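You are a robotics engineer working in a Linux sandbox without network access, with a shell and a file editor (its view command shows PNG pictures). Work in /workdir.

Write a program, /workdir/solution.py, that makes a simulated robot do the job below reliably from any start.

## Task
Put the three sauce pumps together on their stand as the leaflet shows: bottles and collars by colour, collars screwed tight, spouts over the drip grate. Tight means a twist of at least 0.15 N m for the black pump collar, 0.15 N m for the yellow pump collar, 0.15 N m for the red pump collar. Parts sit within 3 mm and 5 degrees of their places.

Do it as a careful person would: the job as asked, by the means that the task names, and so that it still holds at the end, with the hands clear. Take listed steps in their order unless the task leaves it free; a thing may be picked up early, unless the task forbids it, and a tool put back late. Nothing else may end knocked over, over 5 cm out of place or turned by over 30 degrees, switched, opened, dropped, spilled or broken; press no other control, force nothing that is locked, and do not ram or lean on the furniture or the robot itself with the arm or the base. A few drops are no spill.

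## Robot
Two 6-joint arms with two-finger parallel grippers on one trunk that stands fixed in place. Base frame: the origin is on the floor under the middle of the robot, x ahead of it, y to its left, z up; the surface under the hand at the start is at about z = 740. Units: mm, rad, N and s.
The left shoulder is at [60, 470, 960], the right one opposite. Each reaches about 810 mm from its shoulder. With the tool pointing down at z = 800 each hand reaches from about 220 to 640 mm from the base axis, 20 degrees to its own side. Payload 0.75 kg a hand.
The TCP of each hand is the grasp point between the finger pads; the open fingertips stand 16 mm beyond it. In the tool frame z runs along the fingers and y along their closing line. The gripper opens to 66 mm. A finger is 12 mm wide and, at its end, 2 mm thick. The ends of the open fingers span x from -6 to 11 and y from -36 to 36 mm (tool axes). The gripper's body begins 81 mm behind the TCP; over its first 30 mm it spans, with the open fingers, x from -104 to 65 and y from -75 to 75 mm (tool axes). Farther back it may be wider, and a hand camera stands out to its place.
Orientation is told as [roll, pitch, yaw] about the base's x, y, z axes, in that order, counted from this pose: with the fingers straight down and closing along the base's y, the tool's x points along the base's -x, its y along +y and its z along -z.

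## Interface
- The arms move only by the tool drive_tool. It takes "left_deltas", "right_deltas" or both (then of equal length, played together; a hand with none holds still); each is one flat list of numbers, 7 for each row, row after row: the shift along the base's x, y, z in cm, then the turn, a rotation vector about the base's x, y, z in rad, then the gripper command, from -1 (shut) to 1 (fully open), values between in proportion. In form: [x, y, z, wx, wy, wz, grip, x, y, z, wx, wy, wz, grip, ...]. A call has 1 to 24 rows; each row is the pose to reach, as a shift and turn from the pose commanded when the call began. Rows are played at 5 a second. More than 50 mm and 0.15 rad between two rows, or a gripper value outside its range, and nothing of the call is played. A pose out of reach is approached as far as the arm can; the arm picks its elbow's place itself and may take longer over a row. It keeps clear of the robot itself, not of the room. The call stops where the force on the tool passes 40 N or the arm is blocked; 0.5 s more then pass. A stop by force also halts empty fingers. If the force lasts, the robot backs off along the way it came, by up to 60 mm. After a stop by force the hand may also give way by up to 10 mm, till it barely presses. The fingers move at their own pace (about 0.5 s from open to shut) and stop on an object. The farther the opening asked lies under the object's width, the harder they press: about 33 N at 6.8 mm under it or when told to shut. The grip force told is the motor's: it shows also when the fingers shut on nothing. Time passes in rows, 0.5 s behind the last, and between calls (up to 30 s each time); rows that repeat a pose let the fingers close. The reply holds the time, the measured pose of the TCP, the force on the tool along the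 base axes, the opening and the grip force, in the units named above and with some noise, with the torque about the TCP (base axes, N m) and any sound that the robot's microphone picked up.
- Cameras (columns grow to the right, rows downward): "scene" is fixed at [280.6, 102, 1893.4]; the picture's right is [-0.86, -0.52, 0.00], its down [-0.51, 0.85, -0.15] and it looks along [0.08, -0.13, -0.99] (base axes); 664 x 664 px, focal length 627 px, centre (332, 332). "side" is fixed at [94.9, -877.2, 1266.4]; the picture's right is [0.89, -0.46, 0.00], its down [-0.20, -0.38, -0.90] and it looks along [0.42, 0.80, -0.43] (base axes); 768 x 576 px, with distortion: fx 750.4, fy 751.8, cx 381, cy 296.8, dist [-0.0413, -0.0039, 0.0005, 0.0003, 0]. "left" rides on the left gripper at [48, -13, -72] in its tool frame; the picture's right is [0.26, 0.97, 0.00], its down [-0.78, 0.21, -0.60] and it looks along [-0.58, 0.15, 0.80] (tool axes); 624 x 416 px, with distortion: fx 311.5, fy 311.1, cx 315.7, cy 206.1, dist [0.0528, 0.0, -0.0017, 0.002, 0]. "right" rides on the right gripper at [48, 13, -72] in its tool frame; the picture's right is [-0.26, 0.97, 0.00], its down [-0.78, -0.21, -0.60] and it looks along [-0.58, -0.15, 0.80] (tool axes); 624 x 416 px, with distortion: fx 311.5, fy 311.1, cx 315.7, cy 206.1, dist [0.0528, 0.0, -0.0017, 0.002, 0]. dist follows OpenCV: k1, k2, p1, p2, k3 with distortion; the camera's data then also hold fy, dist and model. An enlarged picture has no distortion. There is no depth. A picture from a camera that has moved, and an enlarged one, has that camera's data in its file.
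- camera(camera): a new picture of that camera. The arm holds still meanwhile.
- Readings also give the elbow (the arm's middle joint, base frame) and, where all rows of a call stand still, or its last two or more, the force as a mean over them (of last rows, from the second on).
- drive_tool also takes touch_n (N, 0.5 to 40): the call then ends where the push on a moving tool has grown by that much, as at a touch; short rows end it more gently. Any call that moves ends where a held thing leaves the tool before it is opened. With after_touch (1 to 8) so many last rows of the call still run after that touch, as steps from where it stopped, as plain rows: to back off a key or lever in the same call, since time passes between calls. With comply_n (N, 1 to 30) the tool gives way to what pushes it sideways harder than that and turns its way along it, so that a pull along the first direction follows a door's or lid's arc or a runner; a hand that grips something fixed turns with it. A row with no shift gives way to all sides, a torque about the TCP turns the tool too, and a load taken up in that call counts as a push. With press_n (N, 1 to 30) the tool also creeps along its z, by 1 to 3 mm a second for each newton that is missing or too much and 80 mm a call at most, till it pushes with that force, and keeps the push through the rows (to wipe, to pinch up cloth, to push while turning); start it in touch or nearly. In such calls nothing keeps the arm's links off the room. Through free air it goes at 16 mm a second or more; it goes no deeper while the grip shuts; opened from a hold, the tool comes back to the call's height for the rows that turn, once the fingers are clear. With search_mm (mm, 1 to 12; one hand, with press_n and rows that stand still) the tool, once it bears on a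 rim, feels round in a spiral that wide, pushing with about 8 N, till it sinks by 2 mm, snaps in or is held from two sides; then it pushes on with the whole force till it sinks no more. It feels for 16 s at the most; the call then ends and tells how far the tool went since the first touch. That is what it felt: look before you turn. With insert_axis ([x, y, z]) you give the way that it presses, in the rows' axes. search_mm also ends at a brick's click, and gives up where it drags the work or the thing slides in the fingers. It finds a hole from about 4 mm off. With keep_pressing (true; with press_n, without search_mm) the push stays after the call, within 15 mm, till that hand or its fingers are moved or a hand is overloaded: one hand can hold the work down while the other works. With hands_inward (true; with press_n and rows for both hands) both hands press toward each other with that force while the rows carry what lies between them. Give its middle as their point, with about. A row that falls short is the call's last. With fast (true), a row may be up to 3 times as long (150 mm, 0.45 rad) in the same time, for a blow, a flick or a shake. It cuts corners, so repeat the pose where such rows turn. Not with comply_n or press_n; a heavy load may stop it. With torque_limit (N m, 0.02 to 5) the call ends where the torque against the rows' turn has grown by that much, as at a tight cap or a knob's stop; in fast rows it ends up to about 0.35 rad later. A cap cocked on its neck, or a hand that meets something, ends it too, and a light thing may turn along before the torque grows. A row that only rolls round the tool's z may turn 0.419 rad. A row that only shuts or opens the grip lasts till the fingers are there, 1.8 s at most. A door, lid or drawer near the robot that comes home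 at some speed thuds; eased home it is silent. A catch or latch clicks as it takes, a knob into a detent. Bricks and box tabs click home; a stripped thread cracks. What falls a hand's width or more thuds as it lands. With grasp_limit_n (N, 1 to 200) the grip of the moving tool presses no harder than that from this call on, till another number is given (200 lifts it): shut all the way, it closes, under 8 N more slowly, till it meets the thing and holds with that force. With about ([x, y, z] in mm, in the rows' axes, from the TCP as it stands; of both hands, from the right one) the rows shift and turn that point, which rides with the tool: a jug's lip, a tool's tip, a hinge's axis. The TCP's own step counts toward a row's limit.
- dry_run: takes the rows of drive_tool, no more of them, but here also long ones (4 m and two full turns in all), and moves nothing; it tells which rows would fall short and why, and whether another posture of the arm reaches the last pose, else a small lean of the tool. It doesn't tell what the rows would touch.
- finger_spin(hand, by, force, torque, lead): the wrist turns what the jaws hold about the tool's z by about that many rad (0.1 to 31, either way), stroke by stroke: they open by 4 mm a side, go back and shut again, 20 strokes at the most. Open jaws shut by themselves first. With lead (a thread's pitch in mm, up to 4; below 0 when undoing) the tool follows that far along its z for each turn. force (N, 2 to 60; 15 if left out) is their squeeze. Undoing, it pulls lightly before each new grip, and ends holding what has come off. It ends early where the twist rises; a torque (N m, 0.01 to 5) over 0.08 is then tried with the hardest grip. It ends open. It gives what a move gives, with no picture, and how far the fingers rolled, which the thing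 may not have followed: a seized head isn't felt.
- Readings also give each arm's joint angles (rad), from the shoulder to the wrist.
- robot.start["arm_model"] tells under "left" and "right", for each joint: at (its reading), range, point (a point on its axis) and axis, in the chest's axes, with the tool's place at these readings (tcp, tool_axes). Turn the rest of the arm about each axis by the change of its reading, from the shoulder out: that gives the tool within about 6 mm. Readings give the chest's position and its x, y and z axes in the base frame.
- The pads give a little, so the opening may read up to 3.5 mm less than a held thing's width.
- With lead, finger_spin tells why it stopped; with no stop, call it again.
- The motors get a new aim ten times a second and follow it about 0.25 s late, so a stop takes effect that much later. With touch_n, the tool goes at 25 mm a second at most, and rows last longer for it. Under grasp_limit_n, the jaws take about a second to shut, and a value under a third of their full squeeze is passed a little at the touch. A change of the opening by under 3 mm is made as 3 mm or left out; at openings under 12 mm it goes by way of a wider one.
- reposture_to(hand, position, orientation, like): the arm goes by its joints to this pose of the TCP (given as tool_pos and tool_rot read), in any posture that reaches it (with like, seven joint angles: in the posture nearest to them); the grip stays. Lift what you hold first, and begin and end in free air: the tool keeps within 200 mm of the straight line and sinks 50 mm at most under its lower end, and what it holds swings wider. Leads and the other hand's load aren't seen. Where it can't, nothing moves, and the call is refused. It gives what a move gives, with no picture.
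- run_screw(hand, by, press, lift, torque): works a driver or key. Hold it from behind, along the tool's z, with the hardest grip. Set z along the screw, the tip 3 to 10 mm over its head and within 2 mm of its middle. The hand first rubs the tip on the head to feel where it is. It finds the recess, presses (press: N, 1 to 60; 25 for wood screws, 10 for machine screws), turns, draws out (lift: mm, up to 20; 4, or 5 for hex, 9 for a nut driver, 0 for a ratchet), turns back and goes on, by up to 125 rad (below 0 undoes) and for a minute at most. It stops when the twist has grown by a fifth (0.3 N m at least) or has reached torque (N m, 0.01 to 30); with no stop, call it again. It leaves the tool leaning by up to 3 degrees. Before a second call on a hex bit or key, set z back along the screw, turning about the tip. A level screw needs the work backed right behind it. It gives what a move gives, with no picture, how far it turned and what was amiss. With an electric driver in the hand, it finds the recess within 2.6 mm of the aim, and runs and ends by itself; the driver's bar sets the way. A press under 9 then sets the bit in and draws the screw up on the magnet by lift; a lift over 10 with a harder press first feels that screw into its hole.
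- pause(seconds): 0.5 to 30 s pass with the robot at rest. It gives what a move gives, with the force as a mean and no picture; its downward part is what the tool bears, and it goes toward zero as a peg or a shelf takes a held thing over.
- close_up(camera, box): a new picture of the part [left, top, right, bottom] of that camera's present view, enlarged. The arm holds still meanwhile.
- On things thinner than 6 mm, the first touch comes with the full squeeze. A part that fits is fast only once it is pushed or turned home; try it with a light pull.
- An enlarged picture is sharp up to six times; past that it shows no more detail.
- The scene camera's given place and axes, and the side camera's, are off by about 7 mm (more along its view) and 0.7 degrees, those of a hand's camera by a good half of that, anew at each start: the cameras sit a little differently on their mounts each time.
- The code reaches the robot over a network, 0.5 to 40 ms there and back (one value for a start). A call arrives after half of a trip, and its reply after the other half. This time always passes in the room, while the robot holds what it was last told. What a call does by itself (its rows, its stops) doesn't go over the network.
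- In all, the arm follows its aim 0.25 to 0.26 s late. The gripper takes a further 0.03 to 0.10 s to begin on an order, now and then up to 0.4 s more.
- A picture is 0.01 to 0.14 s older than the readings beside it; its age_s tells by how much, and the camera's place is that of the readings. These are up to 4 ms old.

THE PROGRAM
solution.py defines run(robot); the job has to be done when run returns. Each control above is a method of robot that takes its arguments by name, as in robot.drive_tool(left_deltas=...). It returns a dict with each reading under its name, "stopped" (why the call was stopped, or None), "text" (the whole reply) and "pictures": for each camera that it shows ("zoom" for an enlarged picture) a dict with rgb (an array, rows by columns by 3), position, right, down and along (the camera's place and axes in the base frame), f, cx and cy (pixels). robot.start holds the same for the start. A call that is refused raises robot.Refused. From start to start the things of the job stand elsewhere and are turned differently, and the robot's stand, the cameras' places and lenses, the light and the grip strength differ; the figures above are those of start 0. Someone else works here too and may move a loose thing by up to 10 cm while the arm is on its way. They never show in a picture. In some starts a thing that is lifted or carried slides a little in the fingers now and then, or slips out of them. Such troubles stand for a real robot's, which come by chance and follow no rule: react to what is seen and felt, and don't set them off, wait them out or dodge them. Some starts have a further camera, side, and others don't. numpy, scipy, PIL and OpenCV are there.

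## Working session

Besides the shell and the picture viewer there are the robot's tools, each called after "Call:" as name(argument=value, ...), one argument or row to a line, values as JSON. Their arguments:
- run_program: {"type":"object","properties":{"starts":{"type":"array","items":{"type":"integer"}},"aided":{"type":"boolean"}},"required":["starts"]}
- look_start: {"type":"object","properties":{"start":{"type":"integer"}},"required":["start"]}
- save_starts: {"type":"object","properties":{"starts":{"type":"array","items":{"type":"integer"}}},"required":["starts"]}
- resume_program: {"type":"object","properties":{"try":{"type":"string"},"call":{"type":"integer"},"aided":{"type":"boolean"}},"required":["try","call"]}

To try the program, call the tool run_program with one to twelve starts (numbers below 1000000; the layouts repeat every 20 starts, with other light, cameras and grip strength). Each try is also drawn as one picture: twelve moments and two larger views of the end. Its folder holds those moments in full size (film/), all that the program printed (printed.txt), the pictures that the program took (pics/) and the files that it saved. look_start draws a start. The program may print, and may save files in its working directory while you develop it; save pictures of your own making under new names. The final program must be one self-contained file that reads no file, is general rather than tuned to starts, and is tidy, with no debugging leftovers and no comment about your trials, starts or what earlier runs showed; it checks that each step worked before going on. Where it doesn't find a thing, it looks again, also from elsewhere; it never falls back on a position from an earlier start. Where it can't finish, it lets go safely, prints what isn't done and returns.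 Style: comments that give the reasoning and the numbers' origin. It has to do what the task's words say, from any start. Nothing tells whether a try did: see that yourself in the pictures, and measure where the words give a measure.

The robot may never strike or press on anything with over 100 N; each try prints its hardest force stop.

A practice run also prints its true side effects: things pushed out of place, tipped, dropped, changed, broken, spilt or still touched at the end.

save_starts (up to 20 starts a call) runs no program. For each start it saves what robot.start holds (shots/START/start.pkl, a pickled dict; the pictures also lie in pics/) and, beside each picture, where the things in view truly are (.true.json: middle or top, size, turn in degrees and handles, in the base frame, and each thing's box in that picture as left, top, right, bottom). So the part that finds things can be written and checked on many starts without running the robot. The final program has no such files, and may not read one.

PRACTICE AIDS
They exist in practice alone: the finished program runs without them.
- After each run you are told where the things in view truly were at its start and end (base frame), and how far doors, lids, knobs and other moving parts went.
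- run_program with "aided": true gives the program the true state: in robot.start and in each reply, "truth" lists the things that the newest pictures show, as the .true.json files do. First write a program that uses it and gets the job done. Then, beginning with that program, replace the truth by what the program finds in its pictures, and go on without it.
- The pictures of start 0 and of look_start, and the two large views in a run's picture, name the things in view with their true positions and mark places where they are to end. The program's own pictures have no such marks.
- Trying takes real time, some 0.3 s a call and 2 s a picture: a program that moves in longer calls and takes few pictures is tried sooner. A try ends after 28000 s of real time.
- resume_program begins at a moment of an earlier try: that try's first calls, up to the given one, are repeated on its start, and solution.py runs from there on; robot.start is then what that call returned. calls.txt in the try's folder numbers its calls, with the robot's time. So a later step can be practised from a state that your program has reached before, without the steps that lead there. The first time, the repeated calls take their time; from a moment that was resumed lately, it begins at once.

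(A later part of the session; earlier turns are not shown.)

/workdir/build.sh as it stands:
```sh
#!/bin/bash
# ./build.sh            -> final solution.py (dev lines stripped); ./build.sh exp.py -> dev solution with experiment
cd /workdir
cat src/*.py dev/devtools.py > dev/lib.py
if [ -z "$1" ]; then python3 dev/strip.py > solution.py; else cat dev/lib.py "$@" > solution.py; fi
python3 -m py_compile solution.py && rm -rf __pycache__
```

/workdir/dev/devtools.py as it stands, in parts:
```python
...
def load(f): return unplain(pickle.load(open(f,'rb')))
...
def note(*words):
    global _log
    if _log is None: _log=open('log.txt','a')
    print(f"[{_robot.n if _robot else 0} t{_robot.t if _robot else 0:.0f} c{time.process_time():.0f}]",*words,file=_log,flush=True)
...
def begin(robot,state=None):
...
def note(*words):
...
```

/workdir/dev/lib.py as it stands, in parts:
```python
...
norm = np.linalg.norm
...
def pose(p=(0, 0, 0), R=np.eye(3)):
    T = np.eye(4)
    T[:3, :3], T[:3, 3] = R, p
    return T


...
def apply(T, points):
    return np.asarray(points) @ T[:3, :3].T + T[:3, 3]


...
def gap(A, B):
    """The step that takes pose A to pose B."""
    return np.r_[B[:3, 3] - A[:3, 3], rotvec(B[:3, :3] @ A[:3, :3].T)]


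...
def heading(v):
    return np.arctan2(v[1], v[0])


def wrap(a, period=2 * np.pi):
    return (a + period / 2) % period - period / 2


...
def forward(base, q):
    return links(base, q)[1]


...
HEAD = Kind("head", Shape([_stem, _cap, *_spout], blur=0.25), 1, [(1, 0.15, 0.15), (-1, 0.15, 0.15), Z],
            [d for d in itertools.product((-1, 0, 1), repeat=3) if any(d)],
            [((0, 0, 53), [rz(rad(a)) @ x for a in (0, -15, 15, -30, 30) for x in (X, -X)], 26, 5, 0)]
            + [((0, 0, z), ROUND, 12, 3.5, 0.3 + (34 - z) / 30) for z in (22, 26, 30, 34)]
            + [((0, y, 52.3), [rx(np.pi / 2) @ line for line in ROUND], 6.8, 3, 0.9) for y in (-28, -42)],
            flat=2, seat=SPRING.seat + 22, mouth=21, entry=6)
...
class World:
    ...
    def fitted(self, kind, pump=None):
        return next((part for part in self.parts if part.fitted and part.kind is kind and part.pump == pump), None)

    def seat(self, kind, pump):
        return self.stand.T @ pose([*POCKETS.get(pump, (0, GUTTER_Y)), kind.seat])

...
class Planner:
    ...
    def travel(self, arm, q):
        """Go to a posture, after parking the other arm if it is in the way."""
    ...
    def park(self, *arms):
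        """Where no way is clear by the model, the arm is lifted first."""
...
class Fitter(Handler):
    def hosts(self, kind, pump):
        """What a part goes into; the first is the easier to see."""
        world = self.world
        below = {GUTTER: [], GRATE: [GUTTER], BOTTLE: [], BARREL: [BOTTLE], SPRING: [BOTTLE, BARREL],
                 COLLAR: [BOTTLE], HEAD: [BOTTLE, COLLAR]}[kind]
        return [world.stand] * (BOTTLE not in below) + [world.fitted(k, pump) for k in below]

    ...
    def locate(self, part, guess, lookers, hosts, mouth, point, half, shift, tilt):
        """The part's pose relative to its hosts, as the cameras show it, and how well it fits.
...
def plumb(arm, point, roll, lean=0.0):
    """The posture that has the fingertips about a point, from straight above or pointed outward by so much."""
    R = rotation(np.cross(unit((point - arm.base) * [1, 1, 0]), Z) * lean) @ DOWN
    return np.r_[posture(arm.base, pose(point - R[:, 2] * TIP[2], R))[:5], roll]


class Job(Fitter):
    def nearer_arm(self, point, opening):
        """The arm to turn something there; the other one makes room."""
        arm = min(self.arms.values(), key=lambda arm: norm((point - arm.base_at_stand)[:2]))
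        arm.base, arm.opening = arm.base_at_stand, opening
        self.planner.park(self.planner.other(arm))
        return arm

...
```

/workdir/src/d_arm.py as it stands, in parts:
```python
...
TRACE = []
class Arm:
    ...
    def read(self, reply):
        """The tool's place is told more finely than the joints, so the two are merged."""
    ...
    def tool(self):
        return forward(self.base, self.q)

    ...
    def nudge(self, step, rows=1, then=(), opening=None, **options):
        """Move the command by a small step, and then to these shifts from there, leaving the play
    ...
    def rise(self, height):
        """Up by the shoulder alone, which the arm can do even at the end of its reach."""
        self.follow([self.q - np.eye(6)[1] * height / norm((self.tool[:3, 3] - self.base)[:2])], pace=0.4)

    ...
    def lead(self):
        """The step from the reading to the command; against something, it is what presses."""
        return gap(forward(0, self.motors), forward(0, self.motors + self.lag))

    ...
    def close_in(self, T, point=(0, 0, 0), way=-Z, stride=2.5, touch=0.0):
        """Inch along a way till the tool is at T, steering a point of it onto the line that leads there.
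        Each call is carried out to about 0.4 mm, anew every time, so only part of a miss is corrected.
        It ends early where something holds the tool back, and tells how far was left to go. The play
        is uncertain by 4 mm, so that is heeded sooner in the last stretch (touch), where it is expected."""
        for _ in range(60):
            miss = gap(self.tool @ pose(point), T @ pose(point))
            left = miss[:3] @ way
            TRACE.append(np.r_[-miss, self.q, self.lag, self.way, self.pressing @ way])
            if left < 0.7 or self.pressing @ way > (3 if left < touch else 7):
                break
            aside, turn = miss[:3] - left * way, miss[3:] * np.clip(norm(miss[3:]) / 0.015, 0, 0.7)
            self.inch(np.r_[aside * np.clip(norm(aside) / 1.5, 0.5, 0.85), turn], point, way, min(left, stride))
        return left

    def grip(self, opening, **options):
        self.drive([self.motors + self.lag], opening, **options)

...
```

```bash
cd /workdir; cat src/f_world.py src/g_planning.py
```

```text
# ---------------------------------------------------------------------------
# What lies where, as the scene camera shows it
# ---------------------------------------------------------------------------

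# Rectangles of the table (lowest and highest x, y). A thing is first sought on the side on which
# it is laid out, or near where it was last seen, and then everywhere.
EVERYWHERE = np.array([[220.0, -600.0], [860.0, 640.0]])
MIDDLE, LEFT, RIGHT = np.array([[[340, -140], [640, 200]], [[270, 60], [830, 580]], [[240, -520], [800, 40]]], float)
FLOOR = Shape([block((-200, 1), (-900, 900), (-1, 0))])  # what shows beyond the table's front edge


class Thing:
    def __init__(self, kind, tint, zone):
        self.kind, self.shape, self.tint, self.zone = kind, kind.shape, tint, zone
        self.name = f"{tint} {kind.name}" if kind in (BOTTLE, COLLAR) else kind.name
        self.T = None       # its pose; None while it is not found
        self.guesses = []   # other poses that the picture would allow
        self.score = 0.0    # how well the scene camera's picture fits; 0 if the pose is not from there
        self.pump = None    # the colour of the pump that it is part of
        self.fitted = False
        self.done = False   # a fitted collar is yet to be screwed down, and a head to be turned
        self.turned = 0.0   # by how much it has been screwed

    @property
    def middle(self):
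        return apply(self.T, self.shape.middle)

    def lose(self):
        """It is to be sought anew, first within the 10 cm or so that it may have been moved."""
        self.zone = np.clip(self.middle[:2] + [[-130], [130]], *EVERYWHERE)
        self.T, self.fitted, self.done = None, False, False

    def loose_at(self, T):
        self.T, self.guesses, self.score, self.fitted, self.done = T, [T], 0.0, False, False


def levelled(kind, T):
    """A lying round thing's turn about its own axis is chosen so that its x is level."""
    level = np.cross(Z, T[:3, 2])
    return T if kind.symmetry or norm(level) < 0.3 else pose(T[:3, 3], frame(T[:3, 2], level))


def upright(shape, T):
    """A pose that is nearly upright, made so; None for any other."""
    return stepped(shape, T, np.r_[0, 0, 0, np.cross(T[:3, 2], Z)]) if T[2, 2] > 0.97 else None


class World:
    def __init__(self, scene, leaflet):
        self.scene = scene
        self.leaflet, self.stand = Thing(LEAFLET, "any", None), Thing(STAND, "any", MIDDLE)
        self.rack, self.board = Thing(RACK, "wood", RIGHT), Thing(BOARD, "wood", LEFT)
        self.leaflet.T = leaflet
        self.parts = [Thing(GUTTER, "black", LEFT), Thing(GRATE, "grey", LEFT),
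                      *[Thing(kind, colour, LEFT) for kind in (BOTTLE, COLLAR) for colour in POCKETS],
                      *[Thing(kind, tint, RIGHT) for kind, tint in ((BARREL, "grey"), (HEAD, "any"), (SPRING, "any")) for _ in POCKETS]]
        self.things = [self.leaflet, self.stand, self.rack, self.board, *self.parts]
        self.front = None  # a pose on the table's front edge, with x onto the table
        self.doubted = []  # kinds and places at which a close look has not found them

    def shapes(self, *but):
        return [(thing.shape, thing.T) for thing in self.things if thing.T is not None and thing not in but]

    def fitted(self, kind, pump=None):
        return next((part for part in self.parts if part.fitted and part.kind is kind and part.pump == pump), None)

    def seat(self, kind, pump):
        return self.stand.T @ pose([*POCKETS.get(pump, (0, GUTTER_Y)), kind.seat])

    def doubts(self, kind, point):
        return sum(each is kind and norm((place - point)[:2]) < 12 for each, place in self.doubted)

    def in_sight(self, point):
        return self.scene.whole.inside(self.scene.whole.pixels(point), 45)

    def in_rack(self, T):
        """Whether a thing stands in one of the rack's holes, which go down to its board."""
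        if self.rack.T is None or abs(T[2, 2]) < 0.98:
            return False
        holes = apply(self.rack.T, [(x, y, 0) for x, *_ in _rails for y in (-85, 0, 85)])
        return norm((holes - T[:3, 3])[:, :2], axis=1).min() < 9

    def rested(self, thing, T, eye):
        """One picture does not tell the height: T slid along the line of sight to the lowest
        place where the thing is clear of the table and of what is fixed on it."""
        ray = apply(T, thing.shape.middle) - eye
        ray = ray / ray[2]
        T = shifted(T, ray * (TABLE - apply(T, thing.shape.corners)[:, 2].min()))
        if thing not in self.parts:
            return T
        if thing.kind in (BARREL, HEAD, SPRING) and self.in_rack(T):
            return shifted(T, ray * 8)
        fixed = self.shapes(self.leaflet, *[part for part in self.parts if not part.fitted])
        for lift in range(0, 170, 2):
            if clearance([(thing.shape, shifted(T, ray * lift))], fixed, 0) > -1.2:
                return shifted(T, ray * lift)
        return T

    def judged(self, view, thing, T):
        """How well a pose explains the picture's edges and colours; 0.35 and more is good."""
        part = view.around(apply(T, thing.shape.middle), thing.shape.radius + 8)
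        off_colour = 1 - part.tinted(thing.tint, part.pixels(apply(T, thing.shape.core))).mean()
        return part.evidence(thing.shape, T, self.shapes(thing)) - 0.4 * off_colour

    def refined(self, view, thing, T):
        tilt = 0.001 if thing not in self.parts else 0.02 if thing.shape.radius > 100 else 0.18
        spread = freedom([2.5, 2.5, 0.01], [tilt, tilt, min(4 / thing.shape.radius, 0.6)])
        return self.rested(thing, fit(thing.shape, self.rested(thing, T, view.eye), [view], spread, self.shapes(thing)), view.eye)

    def find_front(self, view):
        """The table's front edge: the straight line before the boards with the clearest step in colour."""
        boards = np.array([thing.T[:3, 3] for thing in (self.board, self.rack)])
        turn = heading(boards[0] - boards[1]) - np.pi / 2
        lines = [pose(boards.mean(0) - rz(turn + a) @ X * out, rz(turn + a)) for a in np.arange(-0.15, 0.15, 0.005) for out in range(170, 260, 2)]
        sides = block((-2.5, 2.5), np.arange(-440, 440, 20), [0]).reshape(2, -1, 3)
        u, v = np.clip(view.pixels([apply(T, sides) for T in lines]), 0, view.size - 1).astype(int).T
        colours = np.log(view.rgb[v, u] + 25.0)
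        self.front = lines[norm(colours[:, 0] - colours[:, 1], axis=-1).mean(0).argmax()]

    def account(self, views):
        """Tell the views which edges belong to what has been found, or to the floor."""
        for view in views:
            view.known = self.shapes(self.leaflet, *self.parts)
            view.covered = self.shapes(self.stand, self.rack, self.board) + [(FLOOR, self.front)] * (self.front is not None) + view.blockers

    def spots(self, view, thing, zone, rests):
        """The likeliest places in a rectangle, best first."""
        counts = np.ceil((zone[1] - zone[0]) / (300 if thing.shape.radius > 60 else 200)).astype(int)
        cell, found = (zone[1] - zone[0]) / counts, []
        for index in np.ndindex(*counts):
            found += spot(view, thing.kind, thing.tint, rests, zone[0] + cell * np.add(index, 0.5), cell.max() / 2, 6)
        return [T for _, T in sorted(found, key=lambda f: -f[0])]

    def fresh(self, view, thing, poses):
        """Those of the poses that are not on a thing found, a place doubted twice, or one just given."""
        places = []
        for T in poses:
            middle, core = apply(T, thing.shape.middle), apply(T, thing.shape.core)
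            if self.doubts(thing.kind, middle) < 2 and all(norm((middle - place)[:2]) > 12 for place in places):
                beneath = view.on_plane(view.pixels(core), Z * (TABLE - 20))
                if hidden(beneath, view.eye, view.covered).mean() < 0.3:
                    places.append(middle)
                    yield T

    def find(self, views, things, zone, rests, enough):
        """Give these like things the best places in the zone, one after the other."""
        fine, rough = views[0], views[int(things[0].shape.radius > 60)]
        self.account(views)
        spots = self.spots(rough, things[0], zone, rests)
        for thing in things:
            kind = thing.kind
            guesses = [self.refined(fine, thing, T) for T in itertools.islice(self.fresh(fine, thing, spots), 3)]
            scores = [self.judged(fine, thing, T) for T in guesses]
            if max(scores, default=0) < 0.6 * enough:
                return
            guesses, scores = [guesses[np.argmax(scores)]], [max(scores)]
            if thing in self.parts:
                # The place is sure sooner than the way it lies, so the other ways are tried there.
                ways = spot(rough, kind, thing.tint, [*kind.rests, *kind.odd_rests * int(scores[0] < 0.55)],
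                            apply(guesses[0], kind.shape.middle)[:2], min(0.6 * kind.shape.radius + 4, 36), 1)
                guesses += [self.refined(fine, thing, T) for _, T in sorted(ways, key=lambda f: -f[0])[:5]]
                scores += [self.judged(fine, thing, T) for T in guesses[1:]]
            if max(scores) < enough:
                return
            thing.score, thing.guesses = max(scores), [guesses[k] for k in np.argsort(scores)[::-1] if scores[k] > 0.6 * max(scores)]
            thing.T = levelled(kind, thing.guesses[0])
            if self.front is None and self.board.T is not None and self.rack.T is not None:
                self.find_front(views[1])
            self.account(views)

    def seek(self, views, things):
        for everywhere, odd, enough in ((False, False, 0.3), (False, True, 0.25), (True, False, 0.3), (True, True, 0.2)):
            for _, group in itertools.groupby(things, lambda thing: (thing.kind, thing.tint)):
                lost = [thing for thing in group if thing.T is None]
                if lost:
                    zones, kind = np.vstack([thing.zone for thing in lost]), lost[0].kind
                    self.find(views, lost, EVERYWHERE if everywhere else np.array([zones.min(0), zones.max(0)]),
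                              [*kind.rests, *kind.odd_rests * odd], enough if kind.odd_rests else 0.2)

    def survey(self, pictures, but=()):
        """Check that each thing is where it was, and seek those that are not."""
        views = [from_above(pictures, EVERYWHERE[0] - 30, EVERYWHERE[1] + 30, scale) for scale in (2.0, 1.0)]
        stand, loose = self.stand, [thing for thing in self.things[2:] if not thing.fitted and thing not in but]
        for thing in loose:
            if thing.T is not None and thing.score and self.judged(views[0], thing, thing.guesses[0]) < 0.7 * thing.score:
                thing.lose()
        if stand.T is None or self.judged(views[0], stand, self.refined(views[0], stand, stand.T)) < 0.25:
            self.seek_stand(views)
        self.seek(views, loose)

    def seek_stand(self, views):
        """What is fitted goes along with it."""
        before, riders = self.stand.T, {part: part.T for part in self.parts if part.fitted}
        for thing in (self.stand, *riders):
            thing.T = None
        self.seek(views, [self.stand])
        found = self.stand.T is not None
        self.stand.T = self.stand.T if found else before
        for part, T in riders.items():
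            part.T = self.stand.T @ inverse(before) @ T
        if not found:
            raise Trouble("the stand is not in sight")


# ---------------------------------------------------------------------------
# Choosing grasps, viewpoints and ways that keep clear of everything
# ---------------------------------------------------------------------------

APPROACH = 45.0  # the straight way in to a grasp and out of it


@dataclasses.dataclass
class Plan:
    arm: Arm
    thing: Thing
    grasp: np.ndarray   # the tool's pose in the thing's frame
    width: float
    opening: float      # on the way in
    target: np.ndarray  # the thing's pose at the end
    cost: float


def lowest(shape, T):
    return (T[..., 2, None, :3] * shape.corners).sum(-1).min(-1) + T[..., 2, 3]


def effort(arm, tools, *nearby):
    """What tool poses cost: strain, tilt, and a closing line that is not level. It is infinite
    where the hand would be on the table, or the arm could not go on to the nearby poses."""
    q = posture(arm.base, tools)
    cost = strain(q) + 0.5 * np.arccos(np.clip(-tools[..., 2, 2], -1, 1)) ** 2 + 3 * np.abs(tools[..., 2, 1])
    good = lowest(PALM, tools) > TABLE + 10
    for others in nearby:
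        p = posture(arm.base, others)
        good &= workable(p) & (np.abs(p - q).max(-1) < 0.9)
    return np.where(good, cost, np.inf)


class Planner:
    def __init__(self, world, arms):
        self.world, self.arms = world, arms

    def other(self, arm):
        return next(a for a in self.arms.values() if a is not arm)

    def hand_fits(self, arm, tool, opening, obstacles, margin=1.0):
        """The fingers may come as near as margin; the rest of the arm, which nothing watches, 8 mm."""
        forearm = links(arm.base, posture(arm.base, tool))[0]
        return (clearance(fingers(tool, opening), obstacles, margin) >= margin
                and clearance([(PALM, tool), (ARM_TUBE, forearm)], obstacles, 8) >= 8)

    def opening_for(self, arm, thing, T, tool, width):
        """The widest opening at which the hand gets in to this grasp; None if there is none, or
        if the closing fingers would meet something else first."""
        around, own = self.world.shapes(thing), [(thing.shape, T)]
        if thing.kind is STAND:  # its pockets are no part of its shape
            own = []
        if not self.hand_fits(arm, tool, width, around):
            return None
        for spare in (10, 7, 4.5):
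            opening = min(width + 2 * spare, OPEN)
            if all(self.hand_fits(arm, backed(tool, back), opening, around + own) for back in (0, 12, 28, APPROACH)):
                return opening
        return None

    def room_at(self, arm, thing, target, grasp, width):
        """Whether the hand can set the thing down there, open and draw back."""
        around, tool = self.world.shapes(thing), target @ grasp
        return (self.hand_fits(arm, tool, min(width + 8, OPEN), around)
                and all(self.hand_fits(arm, T, min(width + 8, OPEN), around)
                        for T in (backed(tool, 20), backed(tool, APPROACH), shifted(tool, Z * APPROACH))))

    def pick_costs(self, arm, kind, T):
        tools = T @ kind.grasps[0]
        return effort(arm, tools, backed(tools, APPROACH), shifted(tools, Z * APPROACH)) + kind.grasps[2]

    def place_costs(self, arm, grasps, targets, lift):
        tools = targets @ grasps[:, None]
        return effort(arm, tools, backed(tools, APPROACH), shifted(tools, Z * lift))

    def plan(self, thing, targets, lift=APPROACH, extra=0.0, start=None, arms=None):
        """The cheapest way to take a thing and bring it to one of these poses from lift above;
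        extra is a cost for each of them. None if there is no way."""
        kind, start = thing.kind, thing.T if start is None else start
        grasps, widths, _ = kind.grasps
        options = []
        for arm in arms or self.arms.values():
            picks = self.pick_costs(arm, kind, start)
            chosen = np.argsort(picks)[:min(np.isfinite(picks).sum(), 500)]
            costs = picks[chosen, None] + self.place_costs(arm, grasps[chosen], targets, lift) + extra
            options += [(costs[i, k], arm, chosen[i], k) for i in range(len(chosen))
                        for k in np.argsort(costs[i])[:8] if costs[i, k] < np.inf]
        openings, best, checks = {}, None, 0
        for cost, arm, g, k in sorted(options, key=lambda option: option[0]):
            if (best and cost > best.cost) or checks > 700:
                break
            if (arm, g) not in openings:
                openings[arm, g] = self.opening_for(arm, thing, start, start @ grasps[g], widths[g])
                checks += 1
            if (opening := openings[arm, g]) is None:
                continue
            cost += 0.12 * (min(widths[g] + 20, OPEN) - opening)
            if not best or cost < best.cost:
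                checks += 1
                if self.room_at(arm, thing, targets[k], grasps[g], widths[g]):
                    best = Plan(arm, thing, grasps[g], widths[g], opening, targets[k], cost)
        return best

    def free_places(self, thing, keep_out=()):
        """Places on the bare table with room to set a thing down and take it up again, nearest first."""
        room = Shape([lathe((0, thing.shape.radius + 25), (30, thing.shape.radius + 25))])
        obstacles = [*self.world.shapes(thing), *keep_out]
        places = [self.world.front @ pose([x + thing.shape.radius, y, 0]) for x in range(45, 420, 35) for y in range(-665, 700, 35)]
        places.sort(key=lambda T: norm(T[:3, 3] - thing.middle))
        return (T[:2, 3] for T in places if np.all((T[:2, 3] > EVERYWHERE[0] + 50) & (T[:2, 3] < EVERYWHERE[1] - 50))
                and self.world.in_sight(T[:3, 3]) and clearance([(room, T)], obstacles, 0, 0) >= 0)

    def stops(self, thing, rests, keep_out=()):
        """Poses in which a thing can be left on the table."""
        places = []
        for place in self.free_places(thing, keep_out):
            if all(norm(place - taken) > 100 for taken in places):
                places.append(place)
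        if not places:
            raise Trouble(f"there is no room to set the {thing.name} down")
        return np.array([shifted(levelled(thing.kind, T), Z * 2) for place in places[:10] for up in rests
                         for T in resting(thing.kind, up, place, rad(30), True)])

    def best_target(self, arm, targets, lift, extra=0.0):
        """Which of these poses the hand best brings its load to as it is held; None if it can to none."""
        costs = self.place_costs(arm, arm.grasp[None], targets, lift)[0] + extra
        return next((targets[k] for k in np.argsort(costs) if costs[k] < np.inf
                     and self.room_at(arm, arm.load, targets[k], arm.grasp, arm.width)), None)

    def plan_by_table(self, thing, targets, lift, keep_out=()):
        """A way to set a thing down on the table so that it can then be brought to one of the
        targets. Where there is none, or there are no targets, it is set down to be easy to take."""
        kind = thing.kind
        stops = self.stops(thing, kind.rests[:kind.flat], keep_out)
        picks = {arm: np.array([self.pick_costs(arm, kind, T) for T in stops]) for arm in self.arms.values()}
        farness = norm(stops[:, :3, 3] - thing.middle, axis=1) / 1000
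        if targets is not None:
            extra = farness + np.min([(costs + self.place_costs(arm, kind.grasps[0], targets, lift).min(1)).min(1)
                                      for arm, costs in picks.items()], 0)
            for _ in range(6):
                plan = self.plan(thing, stops, extra=extra)
                if plan is None:
                    break
                if self.plan(thing, targets, lift, start=shifted(plan.target, Z * -2)):
                    return plan
                extra[np.abs(stops - plan.target).sum((1, 2)).argmin()] = np.inf
        # A thing that is upside down is best laid on its side, from where it can be stood up.
        return self.plan(thing, stops, extra=farness + np.min([costs.min(1) for costs in picks.values()], 0) - stops[:, 2, 2])

    def viewpoint(self, arm, marks, distance, slant, across=None, but=None):
        """A posture from which the hand's camera sees most of these points, from about this distance
        and angle from the vertical, and if it can, at right angles to the direction across."""
        point, beside = marks.mean(0), self.other(arm).body() * (across is not None)
        loads = [a.load for a in self.arms.values()]
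        obstacles, screens = self.world.shapes(*loads), self.world.shapes(*loads, but) + beside[:4]
        options = list(itertools.product((1, 1.25, 1.6, 2.1), np.arange(0.1, 1.4, 0.16), np.arange(0, 6.2, 0.26), (-0.7, 0, 0.7)))
        sights = np.array([rz(bearing) @ ry(-lean) @ -Z for _, lean, bearing, _ in options])
        # The point is put 0.3 rad above the picture's middle, clear of the fingers.
        tools = np.array([pose(point - sight * distance * far, frame(sight, np.cross(sight, Z)) @ rz(roll) @ rx(-0.3))
                          for sight, (far, _, _, roll) in zip(sights, options)]) @ inverse(arm.mount)
        q = posture(arm.base, tools)
        far, lean = np.transpose(options)[:2]
        costs = strain(q) + 1.5 * far + 1.5 * np.abs(lean - slant) + 0.25 * np.abs(q - arm.q).max(1)
        if across is not None:
            costs += 2.5 * (sights @ across) ** 2
        best = None, np.inf
        for k in np.argsort(np.nan_to_num(costs, nan=np.inf))[:700]:
            if not costs[k] < best[1]:
                break
            cost = costs[k] + 5 * hidden(marks, (tools[k] @ arm.mount)[:3, 3], screens).mean()
            if cost < best[1] and clearance(arm.body(q[k]), obstacles, 25) >= 25 and clearance(arm.body(q[k]), beside, 60) >= 60:
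                best = q[k], cost
        return best

    def route(self, arm, q, obstacles):
        """Corners of a clear way to a posture: straight if it can be, else lifted by the shoulder,
        else folded in between. It keeps 20 mm from everything, or failing that, as much as it can."""
        ends, tight = [arm.q, q], []
        margins = [clearance(arm.body(end), obstacles, 20) for end in ends]
        for rank, (level, fold) in enumerate([*itertools.product((0, 800, 860, 920, 980), [0]), *itertools.product((0, 860, 980), (0.5, 1))]):
            lows = [min(lowest(shape, T) for shape, T in arm.body(end)[1:]) for end in ends]
            first, last = (end - np.eye(6)[1] * min(max(level - low, 0) / norm(forward(0, end)[:2, 3]), 0.8) for end, low in zip(ends, lows))
            corners = [first, *[end + fold * (parked(arm.hand) - end) * [0, 1, 1, 0, 0, 0] for end in (first, last) if fold], last, q]
            path = along([arm.q, *corners])
            way = np.cumsum(norm(np.diff([forward(0, p)[:3, 3] for p in path], axis=0, prepend=[forward(0, arm.q)[:3, 3]]), axis=1))
            # Near its ends the way cannot be wider than they are.
            needed = np.minimum(20, np.minimum(margins[0] + 0.2 * way, margins[1] + 0.2 * (way[-1] - way)) - 2)
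            gaps = np.array([clearance(arm.body(p), obstacles, least) for p, least in zip(path, needed)])
            if np.all(gaps >= needed):
                return corners
            if gaps.min() > min(*margins, 8) - 4:
                tight.append(((needed - gaps).sum() + rank, corners))
        return min(tight, key=lambda option: option[0])[1] if tight else None

    def travel(self, arm, q):
        """Go to a posture, after parking the other arm if it is in the way."""
        other = self.other(arm)
        corners = self.route(arm, q, self.world.shapes(arm.load))
        if corners is None:
            raise Trouble(f"no clear way for the {arm.hand} arm")
        if any(clearance(arm.body(p), other.body(), 35, 0) < 35 for p in along([arm.q, *corners])):
            if other.load:
                corners = self.route(arm, q, self.world.shapes(arm.load, other.load) + other.body())
            else:
                self.park(other)
        if corners is None:
            raise Trouble(f"no way for the {arm.hand} arm past the other")
        arm.follow(corners)
        arm.make_sure()

    def park(self, *arms):
        """Where no way is clear by the model, the arm is lifted first."""
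        moves = {}
        for arm in arms:
            if np.abs(arm.q - parked(arm.hand)).max() > 0.1:
                corners = self.route(arm, parked(arm.hand), self.world.shapes(arm.load) + self.other(arm).body())
                moves[arm] = corners or [arm.q - np.eye(6)[1] * 0.4, parked(arm.hand)]
        if moves:
            follow_together(moves)


def along(corners):
    """Joint vectors between these corners, so close that no part of the hand moves more than 25 mm."""
    reach = np.array([650, 650, 500, 220, 220, 120])
    return [q for a, b in zip(corners, corners[1:]) for q in np.linspace(a, b, 2 + int(norm((b - a) * reach) / 25))[1:]]
```

```bash
cd /workdir; sed -n 238,252p src/i_fitting.py; cat dev/devtools.py dev/j1.py dev/j2.py; ls runs/045_start5; grep -n -e cap -e spout runs/045_start5/log.txt | cut -c1-150
```

```text
        T = fit(flange, barrel.T, [picture], freedom([3, 3, 0.1], 0.001))
        u, v = np.int_(picture.pixels(apply(T, lathe(*[(93, r) for r in np.arange(1, 5.3, 0.4)]))) + 0.5).T
        level = np.log(picture.rgb.mean(2) + 25)
        ridges = cv2.morphologyEx(cv2.GaussianBlur(level, (0, 0), 0.7), cv2.MORPH_TOPHAT, np.ones((7, 7)))[v, u]
        note("  coils", pump, np.percentile(ridges, [50, 75, 90]), (picture.edges[0][v, u] > 3).mean())
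        return True

    def fetch(self, kind, pump):
        """Take the handiest part for this place; one that no hand can bring there as it lies is laid down otherwise."""
        world, planner = self.world, self.planner
        parts = [part for part in world.parts if part.kind is kind and not part.fitted
                 and (kind not in (BOTTLE, COLLAR) or part.tint == pump)]
        if all(part.T is None for part in parts):
            self.look_around(parts[0])
        parts, seat = [part for part in parts if part.T is not None], world.seat(kind, pump)


# ---- dev only ----
import pickle, time, os, sys
class Rec:
    """Wraps the robot: logs calls, times and truth."""
    def __init__(self, robot):
        self._r=robot; self.start=robot.start; self.Refused=robot.Refused; self.n=0; self.log=open('trace.txt','a'); self.t=robot.start.get('t',0); self.truth=robot.start.get('truth')
    def __getattr__(self,name):
        f=getattr(self._r,name)
        def call(**kw):
            self.n+=1
            r=f(**kw)
            self.t=r.get('t',self.t)
            if r.get('truth'): self.truth=r['truth']
            extra=[l for l in r['text'].split('\n') if not l.startswith(('left_','right_','t:','chest','left joints allow','right joints allow'))]
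            opts={k:(v if not k.endswith('deltas') else len(v)//7) for k,v in kw.items() if k not in('box','like','orientation')}
            hs=[h for h in SIDE if h+'_deltas' in kw or kw.get('hand')==h]
            st=' '.join(f"{h[0]}:{r[h+'_tool_pos']} F{r[h+'_wrist_force']} w{r[h+'_width']}" for h in hs if h+'_tool_pos' in r)
            self.log.write(f"#{self.n} t{self.t} {name} {opts} {st} {r['stopped'] or ''} {extra if name not in ('camera','close_up') else ''}\n"); self.log.flush()
            return r
        return call
def plain(o):
    if isinstance(o,Picture): return {'__pic__':{k:plain(v) for k,v in o.__dict__.items() if k in ('T','focal','centre','rgb','size','motors','tool','hand','width','hands')}}
    if isinstance(o,dict): return {k:plain(v) for k,v in o.items()}
    if isinstance(o,(list,tuple)): return [plain(v) for v in o]
    return o
def unplain(o):
    if isinstance(o,dict) and '__pic__' in o:
        p=Picture.__new__(Picture); p.__dict__.update(o['__pic__']); p.blockers=[]; p.known=[]; p.covered=[]; p.white=None
        if hasattr(p,'K'): p.focal=p.K[0,0]; p.centre=p.K[:2,2]-.5+(.5*p.focal/311.5 if hasattr(p,'hand') else 0)
        if hasattr(p,'tool'): p.blockers=fingers(p.tool,p.width)
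        return p
    if isinstance(o,dict): return {k:unplain(v) for k,v in o.items()}
    if isinstance(o,list): return [unplain(v) for v in o]
    return o
def save(name,obj):
    pickle.dump(plain(obj),open(name+'.pkl','wb'))
def load(f): return unplain(pickle.load(open(f,'rb')))
def cal_state(scene,arms): return dict(scene=scene.whole.T,**{h:(a.offsets,a.mount,a.told_mount) for h,a in arms.items()})
np.set_printoptions(precision=2,suppress=True,linewidth=170)

_log=None; _shown=0; _robot=None
def note(*words):
    global _log
    if _log is None: _log=open('log.txt','a')
    print(f"[{_robot.n if _robot else 0} t{_robot.t if _robot else 0:.0f} c{time.process_time():.0f}]",*words,file=_log,flush=True)
def drawn(P,items,count=900):
    im=np.uint8(255*(P.rgb/255)**.8)
    for k,(s,T) in enumerate(items):
        pts,_=P.outline(s,T,[o for j,o in enumerate(items) if j!=k],count if k==0 else count//2)
        for u in P.pixels(pts): im[int(np.clip(round(u[1]),0,im.shape[0]-1)),int(np.clip(round(u[0]),0,im.shape[1]-1))]=(0,255,0) if k==0 else (0,200,255)
    return im
def show(name,pictures,shapes):
    global _shown
    _shown+=1; os.makedirs('show',exist_ok=True); tag=f'show/{_robot.n if _robot else 0:04d}_{name}'
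    cv2.imwrite(tag+'.jpg',np.hstack([drawn(P,shapes) for P in pictures])[:,:,::-1],[cv2.IMWRITE_JPEG_QUALITY,90])
    pickle.dump(dict(pics=[(cv2.imencode('.png',P.rgb)[1],P.focal,P.centre,P.T,[(ALLSHAPES.index(s),T) for s,T in P.blockers]) for P in pictures],
                     shapes=[(ALLSHAPES.index(s),T) for s,T in shapes if s in ALLSHAPES],
                     world=[(ALLSHAPES.index(s),T) for s,T in _robot.job.world.shapes()] if _robot else []),open(tag+'.pkl','wb'))
KINDS=[STAND,GUTTER,GRATE,BOTTLE,BARREL,SPRING,COLLAR,HEAD,BOARD,RACK,LEAFLET]
ALLSHAPES=[k.shape for k in KINDS]+FINGERS+[PALM,ARM_TUBE]+[k.landmark for k in KINDS]
def unshow(f):
    d=pickle.load(open(f,'rb')); g=lambda l:[(ALLSHAPES[i],T) for i,T in l]
    return [Picture(cv2.imdecode(b,1),f,c,T,g(bl)) for b,f,c,T,bl in d['pics']],g(d['shapes']),g(d['world'])
def checkpoint(job,name,**extra):
    w=job.world; os.makedirs('state',exist_ok=True)
    arms={h:{k:(w.things.index(v) if isinstance(v,Thing) else v) for k,v in a.__dict__.items() if k not in('robot','lens','reply')} for h,a in job.arms.items()}
    things=[{k:(bool(v) if k=='view' else v) for k,v in t.__dict__.items() if k not in('kind','shape')} for t in w.things]
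    lens={h:(a.lens.focal,a.lens.centre,a.lens.size) for h,a in job.arms.items()}
    W=job.scene.whole
    pickle.dump(dict(arms=arms,things=things,lens=lens,front=w.front,scene=(W.focal,W.centre,W.size,W.T),extra=extra,truth=_robot.truth),open(f'state/{_robot.n:04d}_{name}.pkl','wb'))
    note('CHECKPOINT',name,_robot.n)
def restore(robot,f):
    d=pickle.load(open(f,'rb')); job=Job.__new__(Job); job.robot=robot
    blank=lambda f,c,size,T: Picture(np.zeros((size[1],size[0],3),np.uint8),f,c,T)
    job.scene=SceneCamera.__new__(SceneCamera); job.scene.robot=robot; job.scene.whole=blank(*d['scene'])
    job.world=w=World(job.scene,d['things'][0]['T']); w.front=d['front']
    for t,s in zip(w.things,d['things']):
        t.__dict__.update(s)
        if 'turned' not in s:
            t.done=t.fitted and (t.kind is not HEAD or s.get('done',False))
            if not s.get('view'): t.score=0
    job.arms={}
    for h,s in d['arms'].items():
        a=job.arms[h]=Arm.__new__(Arm); a.__dict__.update(s); a.robot=robot; a.sure=s.get('sure',False); a.way=s.get('way',np.zeros(6)); a.lens=blank(*d['lens'][h],np.eye(4))
        a.load=None if a.load is None else w.things[a.load]
    job.planner=Planner(w,job.arms)
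    return job,d['extra']
def begin(robot,state=None):
    global _robot
    _robot=robot=Rec(robot)
    if state:
        robot.n=int(os.path.basename(state)[:4]); job,extra=restore(robot,state)
    else: job,extra=Job(robot),{}
    robot.job=job
    return job,extra

_note=note
def verdict(job):
    r=job.robot.camera(camera='scene')
    if r.get('truth'): pickle.dump(r['truth'],open('end.pkl','wb'))
def note(*words):
    if words and words[0]=='TROUBLE':
        import traceback
        if not isinstance(words[2],Trouble): words+=(traceback.format_exc(),)
        else: words+=([f.name for f in traceback.extract_tb(words[2].__traceback__)][1:],)
    if words and words[0] in('sight','check') and _robot and _robot.truth:
        w=_robot.job.world; t={}
        S=[i for i in _robot.truth if i['name']=='sauce stand']
        key=words[1].split()[-1]
        if S: _robot.S=S[0]
        S=getattr(_robot,'S',None)
        if S:
            near=[i for i in _robot.truth if key in i['name'] and norm(np.subtract(i['centre'],S['centre'])[:2])<150]
            words+=('TRUE',[(np.round(rz(-rad(S['yaw']))@(np.subtract(i['centre'],[*S['centre'][:2],740])),1).tolist(),i['yaw']-S['yaw'],i['tilt']) for i in near],)
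    _note(*words)
def run(robot):
    job,_=begin(robot)
    try: job.do()
    except Trouble as t: note('GIVEUP',t)
    job.leave(); note('END',[(k.name,p) for k,p in job.open_steps()]); verdict(job)
import glob
def run(robot):
    run_,call=open('/workdir/dev/resume.txt').read().split()[:2]
    f=sorted(glob.glob(f'/workdir/runs/{run_}/state/{int(call):04d}_*.pkl'))[0]
    job,e=begin(robot,f); A=job.arms; name=f.split('_')[-1][:-4]
    try:
        if name in('prepare',): job.persist(job.take_stock)
        if name in('prepare','stock'): job.persist(job.place_stand)
        for _ in range(2):
            for kind,pump in job.open_steps():
                job.persist(job.fit_part,kind,pump); checkpoint(job,f'{kind.name}-{pump}')
            job.persist(job.review)
            if not job.open_steps(): break
    except Trouble as t: note('GIVEUP',t)
    job.leave(); note('END',[(k.name,p) for k,p in job.open_steps()]); verdict(job)
calls.txt
end.pkl
film
film.png
log.txt
pics
printed.txt
show
solution.py
state
trace.txt
1:[1018 t1340 c3] check head spout 0.58 -90.5 TRUE [([30.0, 30.2, 128.0], 91.0, 3), ([-84.1, -1.9, 128.0], 2.0, 3)]
5:[1022 t1352 c3]   cap 0.68 2.7 0.0 0.12
6:[1027 t1362 c4] check head spout 0.57 -90.6 TRUE [([30.0, 30.2, 128.0], 91.0, 3), ([-84.1, -1.9, 128.0], 2.0, 3)]
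10:[1037 t1378 c4]   cap 0.67 2.7 25.3 0.13
11:[1043 t1392 c5] check head spout 0.62 -1.0 TRUE [([0.0, 0.0, 129.0], 1.0, 2), ([-84.1, -1.9, 128.0], 2.0, 3)]
53:[1088 t1449 c15] check head spout 0.58 0.9 TRUE [([83.2, -0.2, 128.0], -1.0, 4), ([0.1, -1.0, 129.0], 1.0, 3), ([-84.1, -1.9, 128.0], 2.0, 4)]
55:[1089 t1449 c16] check head spout 0.51 -2.6 TRUE [([83.2, -0.2, 128.0], -1.0, 4), ([0.1, -1.0, 129.0], 1.0, 3), ([-84.1, -1.9, 128.0], 2.0, 4)]
56:[1090 t1449 c16] check head spout 0.63 -1.0 TRUE [([83.2, -0.2, 128.0], -1.0, 4), ([0.1, -1.0, 129.0], 1.0, 3), ([-84.1, -1.9, 128.0], 2.0, 4)]
57:[1091 t1449 c17] check head spout 0.59 0.9 TRUE [([83.2, -0.2, 128.0], -1.0, 4), ([0.1, -1.0, 129.0], 1.0, 3), ([-84.1, -1.9, 128.0], 2.0, 4)]
58:[1092 t1449 c17] check head spout 0.53 -2.6 TRUE [([83.2, -0.2, 128.0], -1.0, 4), ([0.1, -1.0, 129.0], 1.0, 3), ([-84.1, -1.9, 128.0], 2.0, 4)]
62:[1103 t1466 c17]   cap 0.65 -2.4 25.6 0.0
63:[1109 t1476 c18] check head spout 0.57 -0.3 TRUE [([83.2, -0.2, 128.0], -1.0, 5), ([0.1, -1.0, 129.0], 1.0, 3), ([-85.1, -1.9, 128.0], 0.0, 3)]
65:[1110 t1476 c19] check head spout 0.58 -0.3 TRUE [([83.2, -0.2, 128.0], -1.0, 5), ([0.1, -1.0, 129.0], 1.0, 3), ([-85.1, -1.9, 128.0], 0.0, 3)]
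66:[1111 t1476 c19] check head spout 0.63 -1.0 TRUE [([83.2, -0.2, 128.0], -1.0, 5), ([0.1, -1.0, 129.0], 1.0, 3), ([-85.1, -1.9, 128.0], 0.0, 3)]
67:[1112 t1476 c20] check head spout 0.57 0.9 TRUE [([83.2, -0.2, 128.0], -1.0, 5), ([0.1, -1.0, 129.0], 1.0, 3), ([-85.1, -1.9, 128.0], 0.0, 3)]
```

```bash
cd /workdir; sed -n 1,12p runs/045_start5/trace.txt | cut -c1-260; sed -n 12,22p runs/045_start5/trace.txt | cut -c1-200; python3 -c "
import pickle
for i in pickle.load(open('runs/045_start5/end.pkl','rb')): print({k:v for k,v in i.items() if k not in ('box','handles')})
" | cut -c1-200
```

```text
#1016 t1336.2 drive_tool {'left_deltas': 24, 'right_deltas': 24} l:[159.7, 702.9, 1063.0] F[4.0, 9.5, 6.1] w7.0 r:[450.5, -522.6, 1145.9] F[13.1, 5.6, 2.0] w20.5  ['the right forearm leant on something, up to 9 N']
#1017 t1340.3 drive_tool {'left_deltas': 18, 'right_deltas': 18} l:[121.4, 696.7, 1064.4] F[2.7, 7.5, 3.8] w7.0 r:[111.4, -687.5, 1089.5] F[3.1, -9.6, 5.0] w20.5  []
#1018 t1340.3 close_up {'camera': 'scene'}   
#1019 t1346.2 drive_tool {'left_deltas': 24} l:[514.1, 210.8, 970.3] F[-17.4, 10.0, -3.6] w50.2  []
#1020 t1348.1 drive_tool {'left_deltas': 7} l:[406.6, 19.7, 919.6] F[-12.3, 18.1, -2.1] w50.2  []
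#1021 t1348.1 close_up {'camera': 'left'}   
#1022 t1351.8 drive_tool {'left_deltas': 1, 'grasp_limit_n': 6} l:[407.3, 17.5, 919.3] F[-14.1, 18.1, -3.6] w0.0  []
#1023 t1352.9 drive_tool {'left_deltas': 1, 'grasp_limit_n': 200} l:[407.2, 17.5, 919.2] F[-3.5, 5.4, 0.9] w50.2  []
#1024 t1354.2 drive_tool {'left_deltas': 4} l:[407.7, 15.8, 935.0] F[11.0, -14.6, -0.5] w50.2  []
#1025 t1359.7 drive_tool {'left_deltas': 24} l:[283.2, 699.6, 1067.0] F[9.0, 8.7, 4.9] w50.2  []
#1026 t1361.9 drive_tool {'left_deltas': 8} l:[121.4, 695.8, 1064.8] F[1.8, 10.3, 3.7] w50.2  []
#1027 t1361.9 close_up {'camera': 'scene'}   
#1027 t1361.9 close_up {'camera': 'scene'}   
#1028 t1368.0 drive_tool {'left_deltas': 24} l:[518.5, 226.6, 981.8] F[-16.9, 7.2, -3.1] w50.2  []
#1029 t1370.1 drive_tool {'left_deltas': 8} l:[408.6, 17.7, 919.8] F[-4.0, 6.5, 0.5] w50.2  []
#1030 t1370.1 close_up {'camera': 'left'}   
#1031 t1371.2 drive_tool {'left_deltas': 2} l:[407.7, 17.7, 917.4] F[14.4, -18.5, 1.5] w50.2  []
#1032 t1371.9 drive_tool {'left_deltas': 1} l:[406.1, 19.7, 910.0] F[16.8, -21.7, 0.7] w50.2  []
#1033 t1372.7 drive_tool {'left_deltas': 1} l:[406.4, 19.3, 910.4] F[7.0, -9.8, -0.8] w50.2  []
#1034 t1373.8 drive_tool {'left_deltas': 3} l:[406.0, 18.5, 903.7] F[-1.9, 1.4, 2.8] w50.2  []
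#1035 t1374.5 drive_tool {'left_deltas': 1} l:[406.3, 17.7, 901.8] F[2.5, -4.2, 5.4] w50.2  []
#1036 t1375.2 drive_tool {'left_deltas': 1} l:[406.0, 18.7, 894.8] F[2.7, -4.4, 4.6] w50.2  []
#1037 t1377.7 drive_tool {'left_deltas': 1, 'grasp_limit_n': 6} l:[405.9, 20.1, 890.3] F[0.1, -0.9, 3.3] w25.3  []
{'name': 'sauce stand', 'centre': [375.0, 20.0, 757.0], 'size': [260.0, 134.0, 34.0], 'yaw': -94.0, 'tilt': 0, 'foot_top_z': [740.0, 774.0]}
{'name': 'black sauce bottle', 'centre': [409.0, 103.0, 797.0], 'size': [55.0, 55.0, 102.0], 'yaw': -94.0, 'tilt': 0, 'foot_top_z': [746.0, 848.0]}
{'name': 'pump head', 'centre': [369.0, -63.0, 868.0], 'size': [26.0, 85.0, 60.0], 'yaw': -95.0, 'tilt': 5, 'foot_top_z': [834.0, 901.0]}
{'name': 'yellow sauce bottle', 'centre': [405.0, 19.0, 797.0], 'size': [55.0, 55.0, 102.0], 'yaw': -4.0, 'tilt': 0, 'foot_top_z': [746.0, 848.0]}
{'name': 'pump head', 'centre': [374.0, 20.0, 869.0], 'size': [26.0, 85.0, 60.0], 'yaw': -93.0, 'tilt': 3, 'foot_top_z': [837.0, 901.0]}
{'name': 'red sauce bottle', 'centre': [399.0, -66.0, 797.0], 'size': [55.0, 55.0, 102.0], 'yaw': 177.0, 'tilt': 0, 'foot_top_z': [746.0, 848.0]}
{'name': 'pump head', 'centre': [379.0, 105.0, 868.0], 'size': [26.0, 85.0, 60.0], 'yaw': -94.0, 'tilt': 3, 'foot_top_z': [836.0, 901.0]}
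{'name': 'drip gutter', 'centre': [333.0, 22.0, 754.0], 'size': [222.0, 36.0, 17.0], 'yaw': -94.0, 'tilt': 0, 'foot_top_z': [746.0, 763.0]}
{'name': 'drip grate', 'centre': [333.0, 21.0, 767.0], 'size': [214.0, 28.0, 21.0], 'yaw': -94.0, 'tilt': 0, 'foot_top_z': [757.0, 778.0]}
{'name': 'black pump collar', 'centre': [409.0, 103.0, 849.0], 'size': [38.0, 38.0, 24.0], 'yaw': 155.0, 'tilt': 0, 'foot_top_z': [837.0, 861.0]}
{'name': 'yellow pump collar', 'centre': [405.0, 19.0, 849.0], 'size': [38.0, 38.0, 24.0], 'yaw': -127.0, 'tilt': 0, 'foot_top_z': [837.0, 861.0]}
{'name': 'red pump collar', 'centre': [399.0, -66.0, 849.0], 'size': [38.0, 38.0, 24.0], 'yaw': 165.0, 'tilt': 0, 'foot_top_z': [837.0, 861.0]}
{'name': 'green sauce lid', 'centre': [400.0, -805.0, 752.0], 'size': [59.0, 59.0, 24.0], 'yaw': -90.0, 'tilt': 0, 'foot_top_z': [740.0, 764.0]}
```

```bash
cd /workdir; python3 - <<'E'
import re
s=open('src/d_arm.py').read()
s=s.replace('''        for _ in range(60):
            miss = gap(self.tool @ pose(point), T @ pose(point))
            left = miss[:3] @ way
            TRACE.append(np.r_[-miss, self.q, self.lag, self.way, self.pressing @ way])
            if left < 0.7 or self.pressing @ way > (3 if left < touch else 7):
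''','''        limit = 7 + np.clip(self.pressing @ way, 0, 8)
        for _ in range(60):
            miss = gap(self.tool @ pose(point), T @ pose(point))
            left = miss[:3] @ way
            TRACE.append(np.r_[-miss, self.q, self.lag, self.way, self.pressing @ way])
            if left < 0.7 or self.pressing @ way > (3 if left < touch else limit):
''')
open('src/d_arm.py','w').write(s)
E
cat > dev/e18.py <<'E'
import glob
def run(robot):
    job,e=begin(robot,sorted(glob.glob('/workdir/runs/045_start5/state/1109_*.pkl'))[0]); w=job.world
    def look(tag):
        r=job.robot.camera(camera='scene'); note('check','head',tag, [(i['foot_top_z'][0]) for i in r['truth'] if 'head' in i['name']])
    for pump in 'red','black':
        head=w.fitted(HEAD,pump); seat=w.seat(HEAD,pump); hosts=job.hosts(HEAD,pump); cap=apply(seat,Z*48)
        arm=job.nearer_arm(cap,50)
        lean=np.clip((norm((cap-arm.base)[:2])-550)/200,0,0.13)
        roll=wrap(heading(forward(0,plumb(arm,cap,0,lean))[:3,1])-heading(head.T[:3,0]),np.pi)
        job.planner.travel(arm,plumb(arm,cap+Z*22,roll,lean))
        T,score=job.locate(head,lambda:head.T,[(arm,None)],hosts,seat[:3,3],cap,70,[1.2,1.2,3],0.03)
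        arm.close_in(forward(arm.base,plumb(arm,cap,roll,lean)),stride=3)
        arm.grip(0,grasp_limit_n=6); note('cap',arm.width)
        back=seat[:3,1]
        arm.nudge(np.zeros(6),then=[back*s for s in (3,6,9,9,9)]); note('pushed',arm.tool[:3,3]-cap,arm.reply[arm.hand+'_wrist_force'],arm.lead[:3]); look('held')
        arm.grip(50,grasp_limit_n=200); arm.rise(25); job.planner.park(arm); look('after')
        for k in range(2):
            job.robot.pause(seconds=30); look('wait')
    for k in range(4):
        job.robot.pause(seconds=30); look('wait')
E
./build.sh dev/e18.py; ls runs/045_start5/state
```

```text
1043_head-yellow.pkl
1059_above.pkl
1081_in.pkl
1088_head-red.pkl
1109_head-black.pkl
```

Call:
resume_program(
  try="045_start5",
  call=1109,
  aided=true,
)

```text
start 5: the program ran to its end; ended at 1768 s after 46 calls; force stops 0; side effects: none; picture: runs/046_start5/film.png
truly, at the start (base frame, mm): sauce stand middle [497.0, -22.0, 757.0], turned -91.0 degrees; black sauce bottle middle [651.0, 333.0, 795.0], turned -136.0 degrees; pump barrel middle [605.0, -419.0, 758.0], turned 22.0 degrees; pump spring middle [336.0, -131.0, 751.0], turned 105.0 degrees; pump head middle [494.0, -397.0, 775.0], turned -168.0 degrees; yellow sauce bottle middle [609.0, 223.0, 799.0], turned 4.0 degrees; pump barrel middle [644.0, -335.0, 749.0], turned -2.0 degrees; pump spring middle [502.0, -185.0, 759.0], turned 91.0 degrees; pump head middle [397.0, -405.0, 757.0], turned -82.0 degrees; red sauce bottle middle [558.0, 398.0, 799.0], turned -89.0 degrees; pump barrel middle [641.0, -255.0, 753.0], turned 103.0 degrees; pump spring middle [444.0, -262.0, 759.0], turned -35.0 degrees; pump head middle [362.0, -183.0, 753.0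], turned -116.0 degrees; drip gutter middle [404.0, 311.0, 756.0], turned -89.0 degrees; drip grate middle [337.0, 311.0, 758.0], turned -89.0 degrees; black pump collar middle [478.0, 248.0, 760.0], turned -176.0 degrees
truly, at the end (base frame, mm): sauce stand middle [375.0, 20.0, 757.0], turned -94.0 degrees; black sauce bottle middle [409.0, 103.0, 797.0], turned -94.0 degrees; pump head middle [369.0, -63.0, 868.0], turned -96.0 degrees; yellow sauce bottle middle [405.0, 19.0, 797.0], turned -4.0 degrees; pump head middle [374.0, 20.0, 869.0], turned -93.0 degrees; red sauce bottle middle [399.0, -66.0, 797.0], turned 176.0 degrees; pump head middle [379.0, 105.0, 868.0], turned -94.0 degrees; drip gutter middle [333.0, 22.0, 754.0], turned -94.0 degrees; drip grate middle [333.0, 21.0, 767.0], turned -94.0 degrees; black pump collar middle [409.0, 103.0, 849.0], turned 155.0 degrees; yellow pump collar middle [405.0, 19.0, 849.0], turned -127.0 degrees; red pump collar middle [399.0, -66.0, 849.0], turned 165.0 degrees; green sauce lid middle [400.0, -805.0, 752.0], turned -90.0 degrees
```

```bash
cd /workdir; grep -v -e register -e locate runs/046_start5/log.txt | cut -c1-190
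```

```text
[1119 t1489 c1] cap 25.3
[1120 t1491 c1] pushed [ 5.05  0.23 10.67] [-14.7, -15.5, -0.1] [3.26 0.5  5.  ]
[1121 t1491 c1] check head held [840.0, 837.0, 836.0] TRUE [([83.0, 2.8, 130.0], -2.0, 1), ([0.1, -1.0, 129.0], 1.0, 3), ([-85.1, -1.9, 128.0], 0.0, 3)]
[1126 t1500 c2] check head after [834.0, 837.0, 836.0] TRUE [([83.2, -0.2, 128.0], -2.0, 5), ([0.1, -1.0, 129.0], 1.0, 3), ([-85.1, -1.9, 128.0], 0.0, 3)]
[1128 t1531 c2] check head wait [834.0, 837.0, 836.0] TRUE [([83.2, -0.2, 128.0], -2.0, 5), ([0.1, -1.0, 129.0], 1.0, 3), ([-85.1, -1.9, 128.0], 0.0, 3)]
[1130 t1562 c2] check head wait [834.0, 837.0, 836.0] TRUE [([83.2, -0.2, 128.0], -2.0, 5), ([0.1, -1.0, 129.0], 1.0, 3), ([-85.1, -1.9, 128.0], 0.0, 3)]
[1136 t1573 c2] cap 0.0
[1137 t1575 c2] pushed [ 6.66 -2.98 44.84] [-12.4, 10.7, -3.7] [ 1.43 -1.24 10.29]
[1138 t1575 c2] check head held [834.0, 837.0, 836.0] TRUE [([83.2, -0.2, 128.0], -2.0, 5), ([0.1, -1.0, 129.0], 1.0, 3), ([-85.1, -1.9, 128.0], 0.0, 3)]
[1143 t1585 c2] check head after [834.0, 837.0, 836.0] TRUE [([83.2, -0.2, 128.0], -2.0, 5), ([0.1, -1.0, 129.0], 1.0, 3), ([-85.1, -1.9, 128.0], 0.0, 3)]
[1145 t1615 c2] check head wait [834.0, 837.0, 836.0] TRUE [([83.2, -0.2, 128.0], -2.0, 5), ([0.1, -1.0, 129.0], 1.0, 3), ([-85.1, -1.9, 128.0], 0.0, 3)]
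[1147 t1646 c2] check head wait [834.0, 837.0, 836.0] TRUE [([83.2, -0.2, 128.0], -2.0, 5), ([0.1, -1.0, 129.0], 1.0, 3), ([-85.1, -1.9, 128.0], 0.0, 3)]
[1149 t1676 c2] check head wait [834.0, 837.0, 836.0] TRUE [([83.2, -0.2, 128.0], -2.0, 5), ([0.1, -1.0, 129.0], 1.0, 3), ([-85.1, -1.9, 128.0], 0.0, 3)]
[1151 t1707 c2] check head wait [834.0, 837.0, 836.0] TRUE [([83.2, -0.2, 128.0], -2.0, 5), ([0.1, -1.0, 129.0], 1.0, 3), ([-85.1, -1.9, 128.0], 0.0, 3)]
[1153 t1737 c2] check head wait [834.0, 837.0, 836.0] TRUE [([83.2, -0.2, 128.0], -2.0, 5), ([0.1, -1.0, 129.0], 1.0, 3), ([-85.1, -1.9, 128.0], 0.0, 3)]
[1155 t1768 c2] check head wait [834.0, 837.0, 836.0] TRUE [([83.2, -0.2, 128.0], -2.0, 5), ([0.1, -1.0, 129.0], 1.0, 3), ([-85.1, -1.9, 128.0], 0.0, 3)]
```

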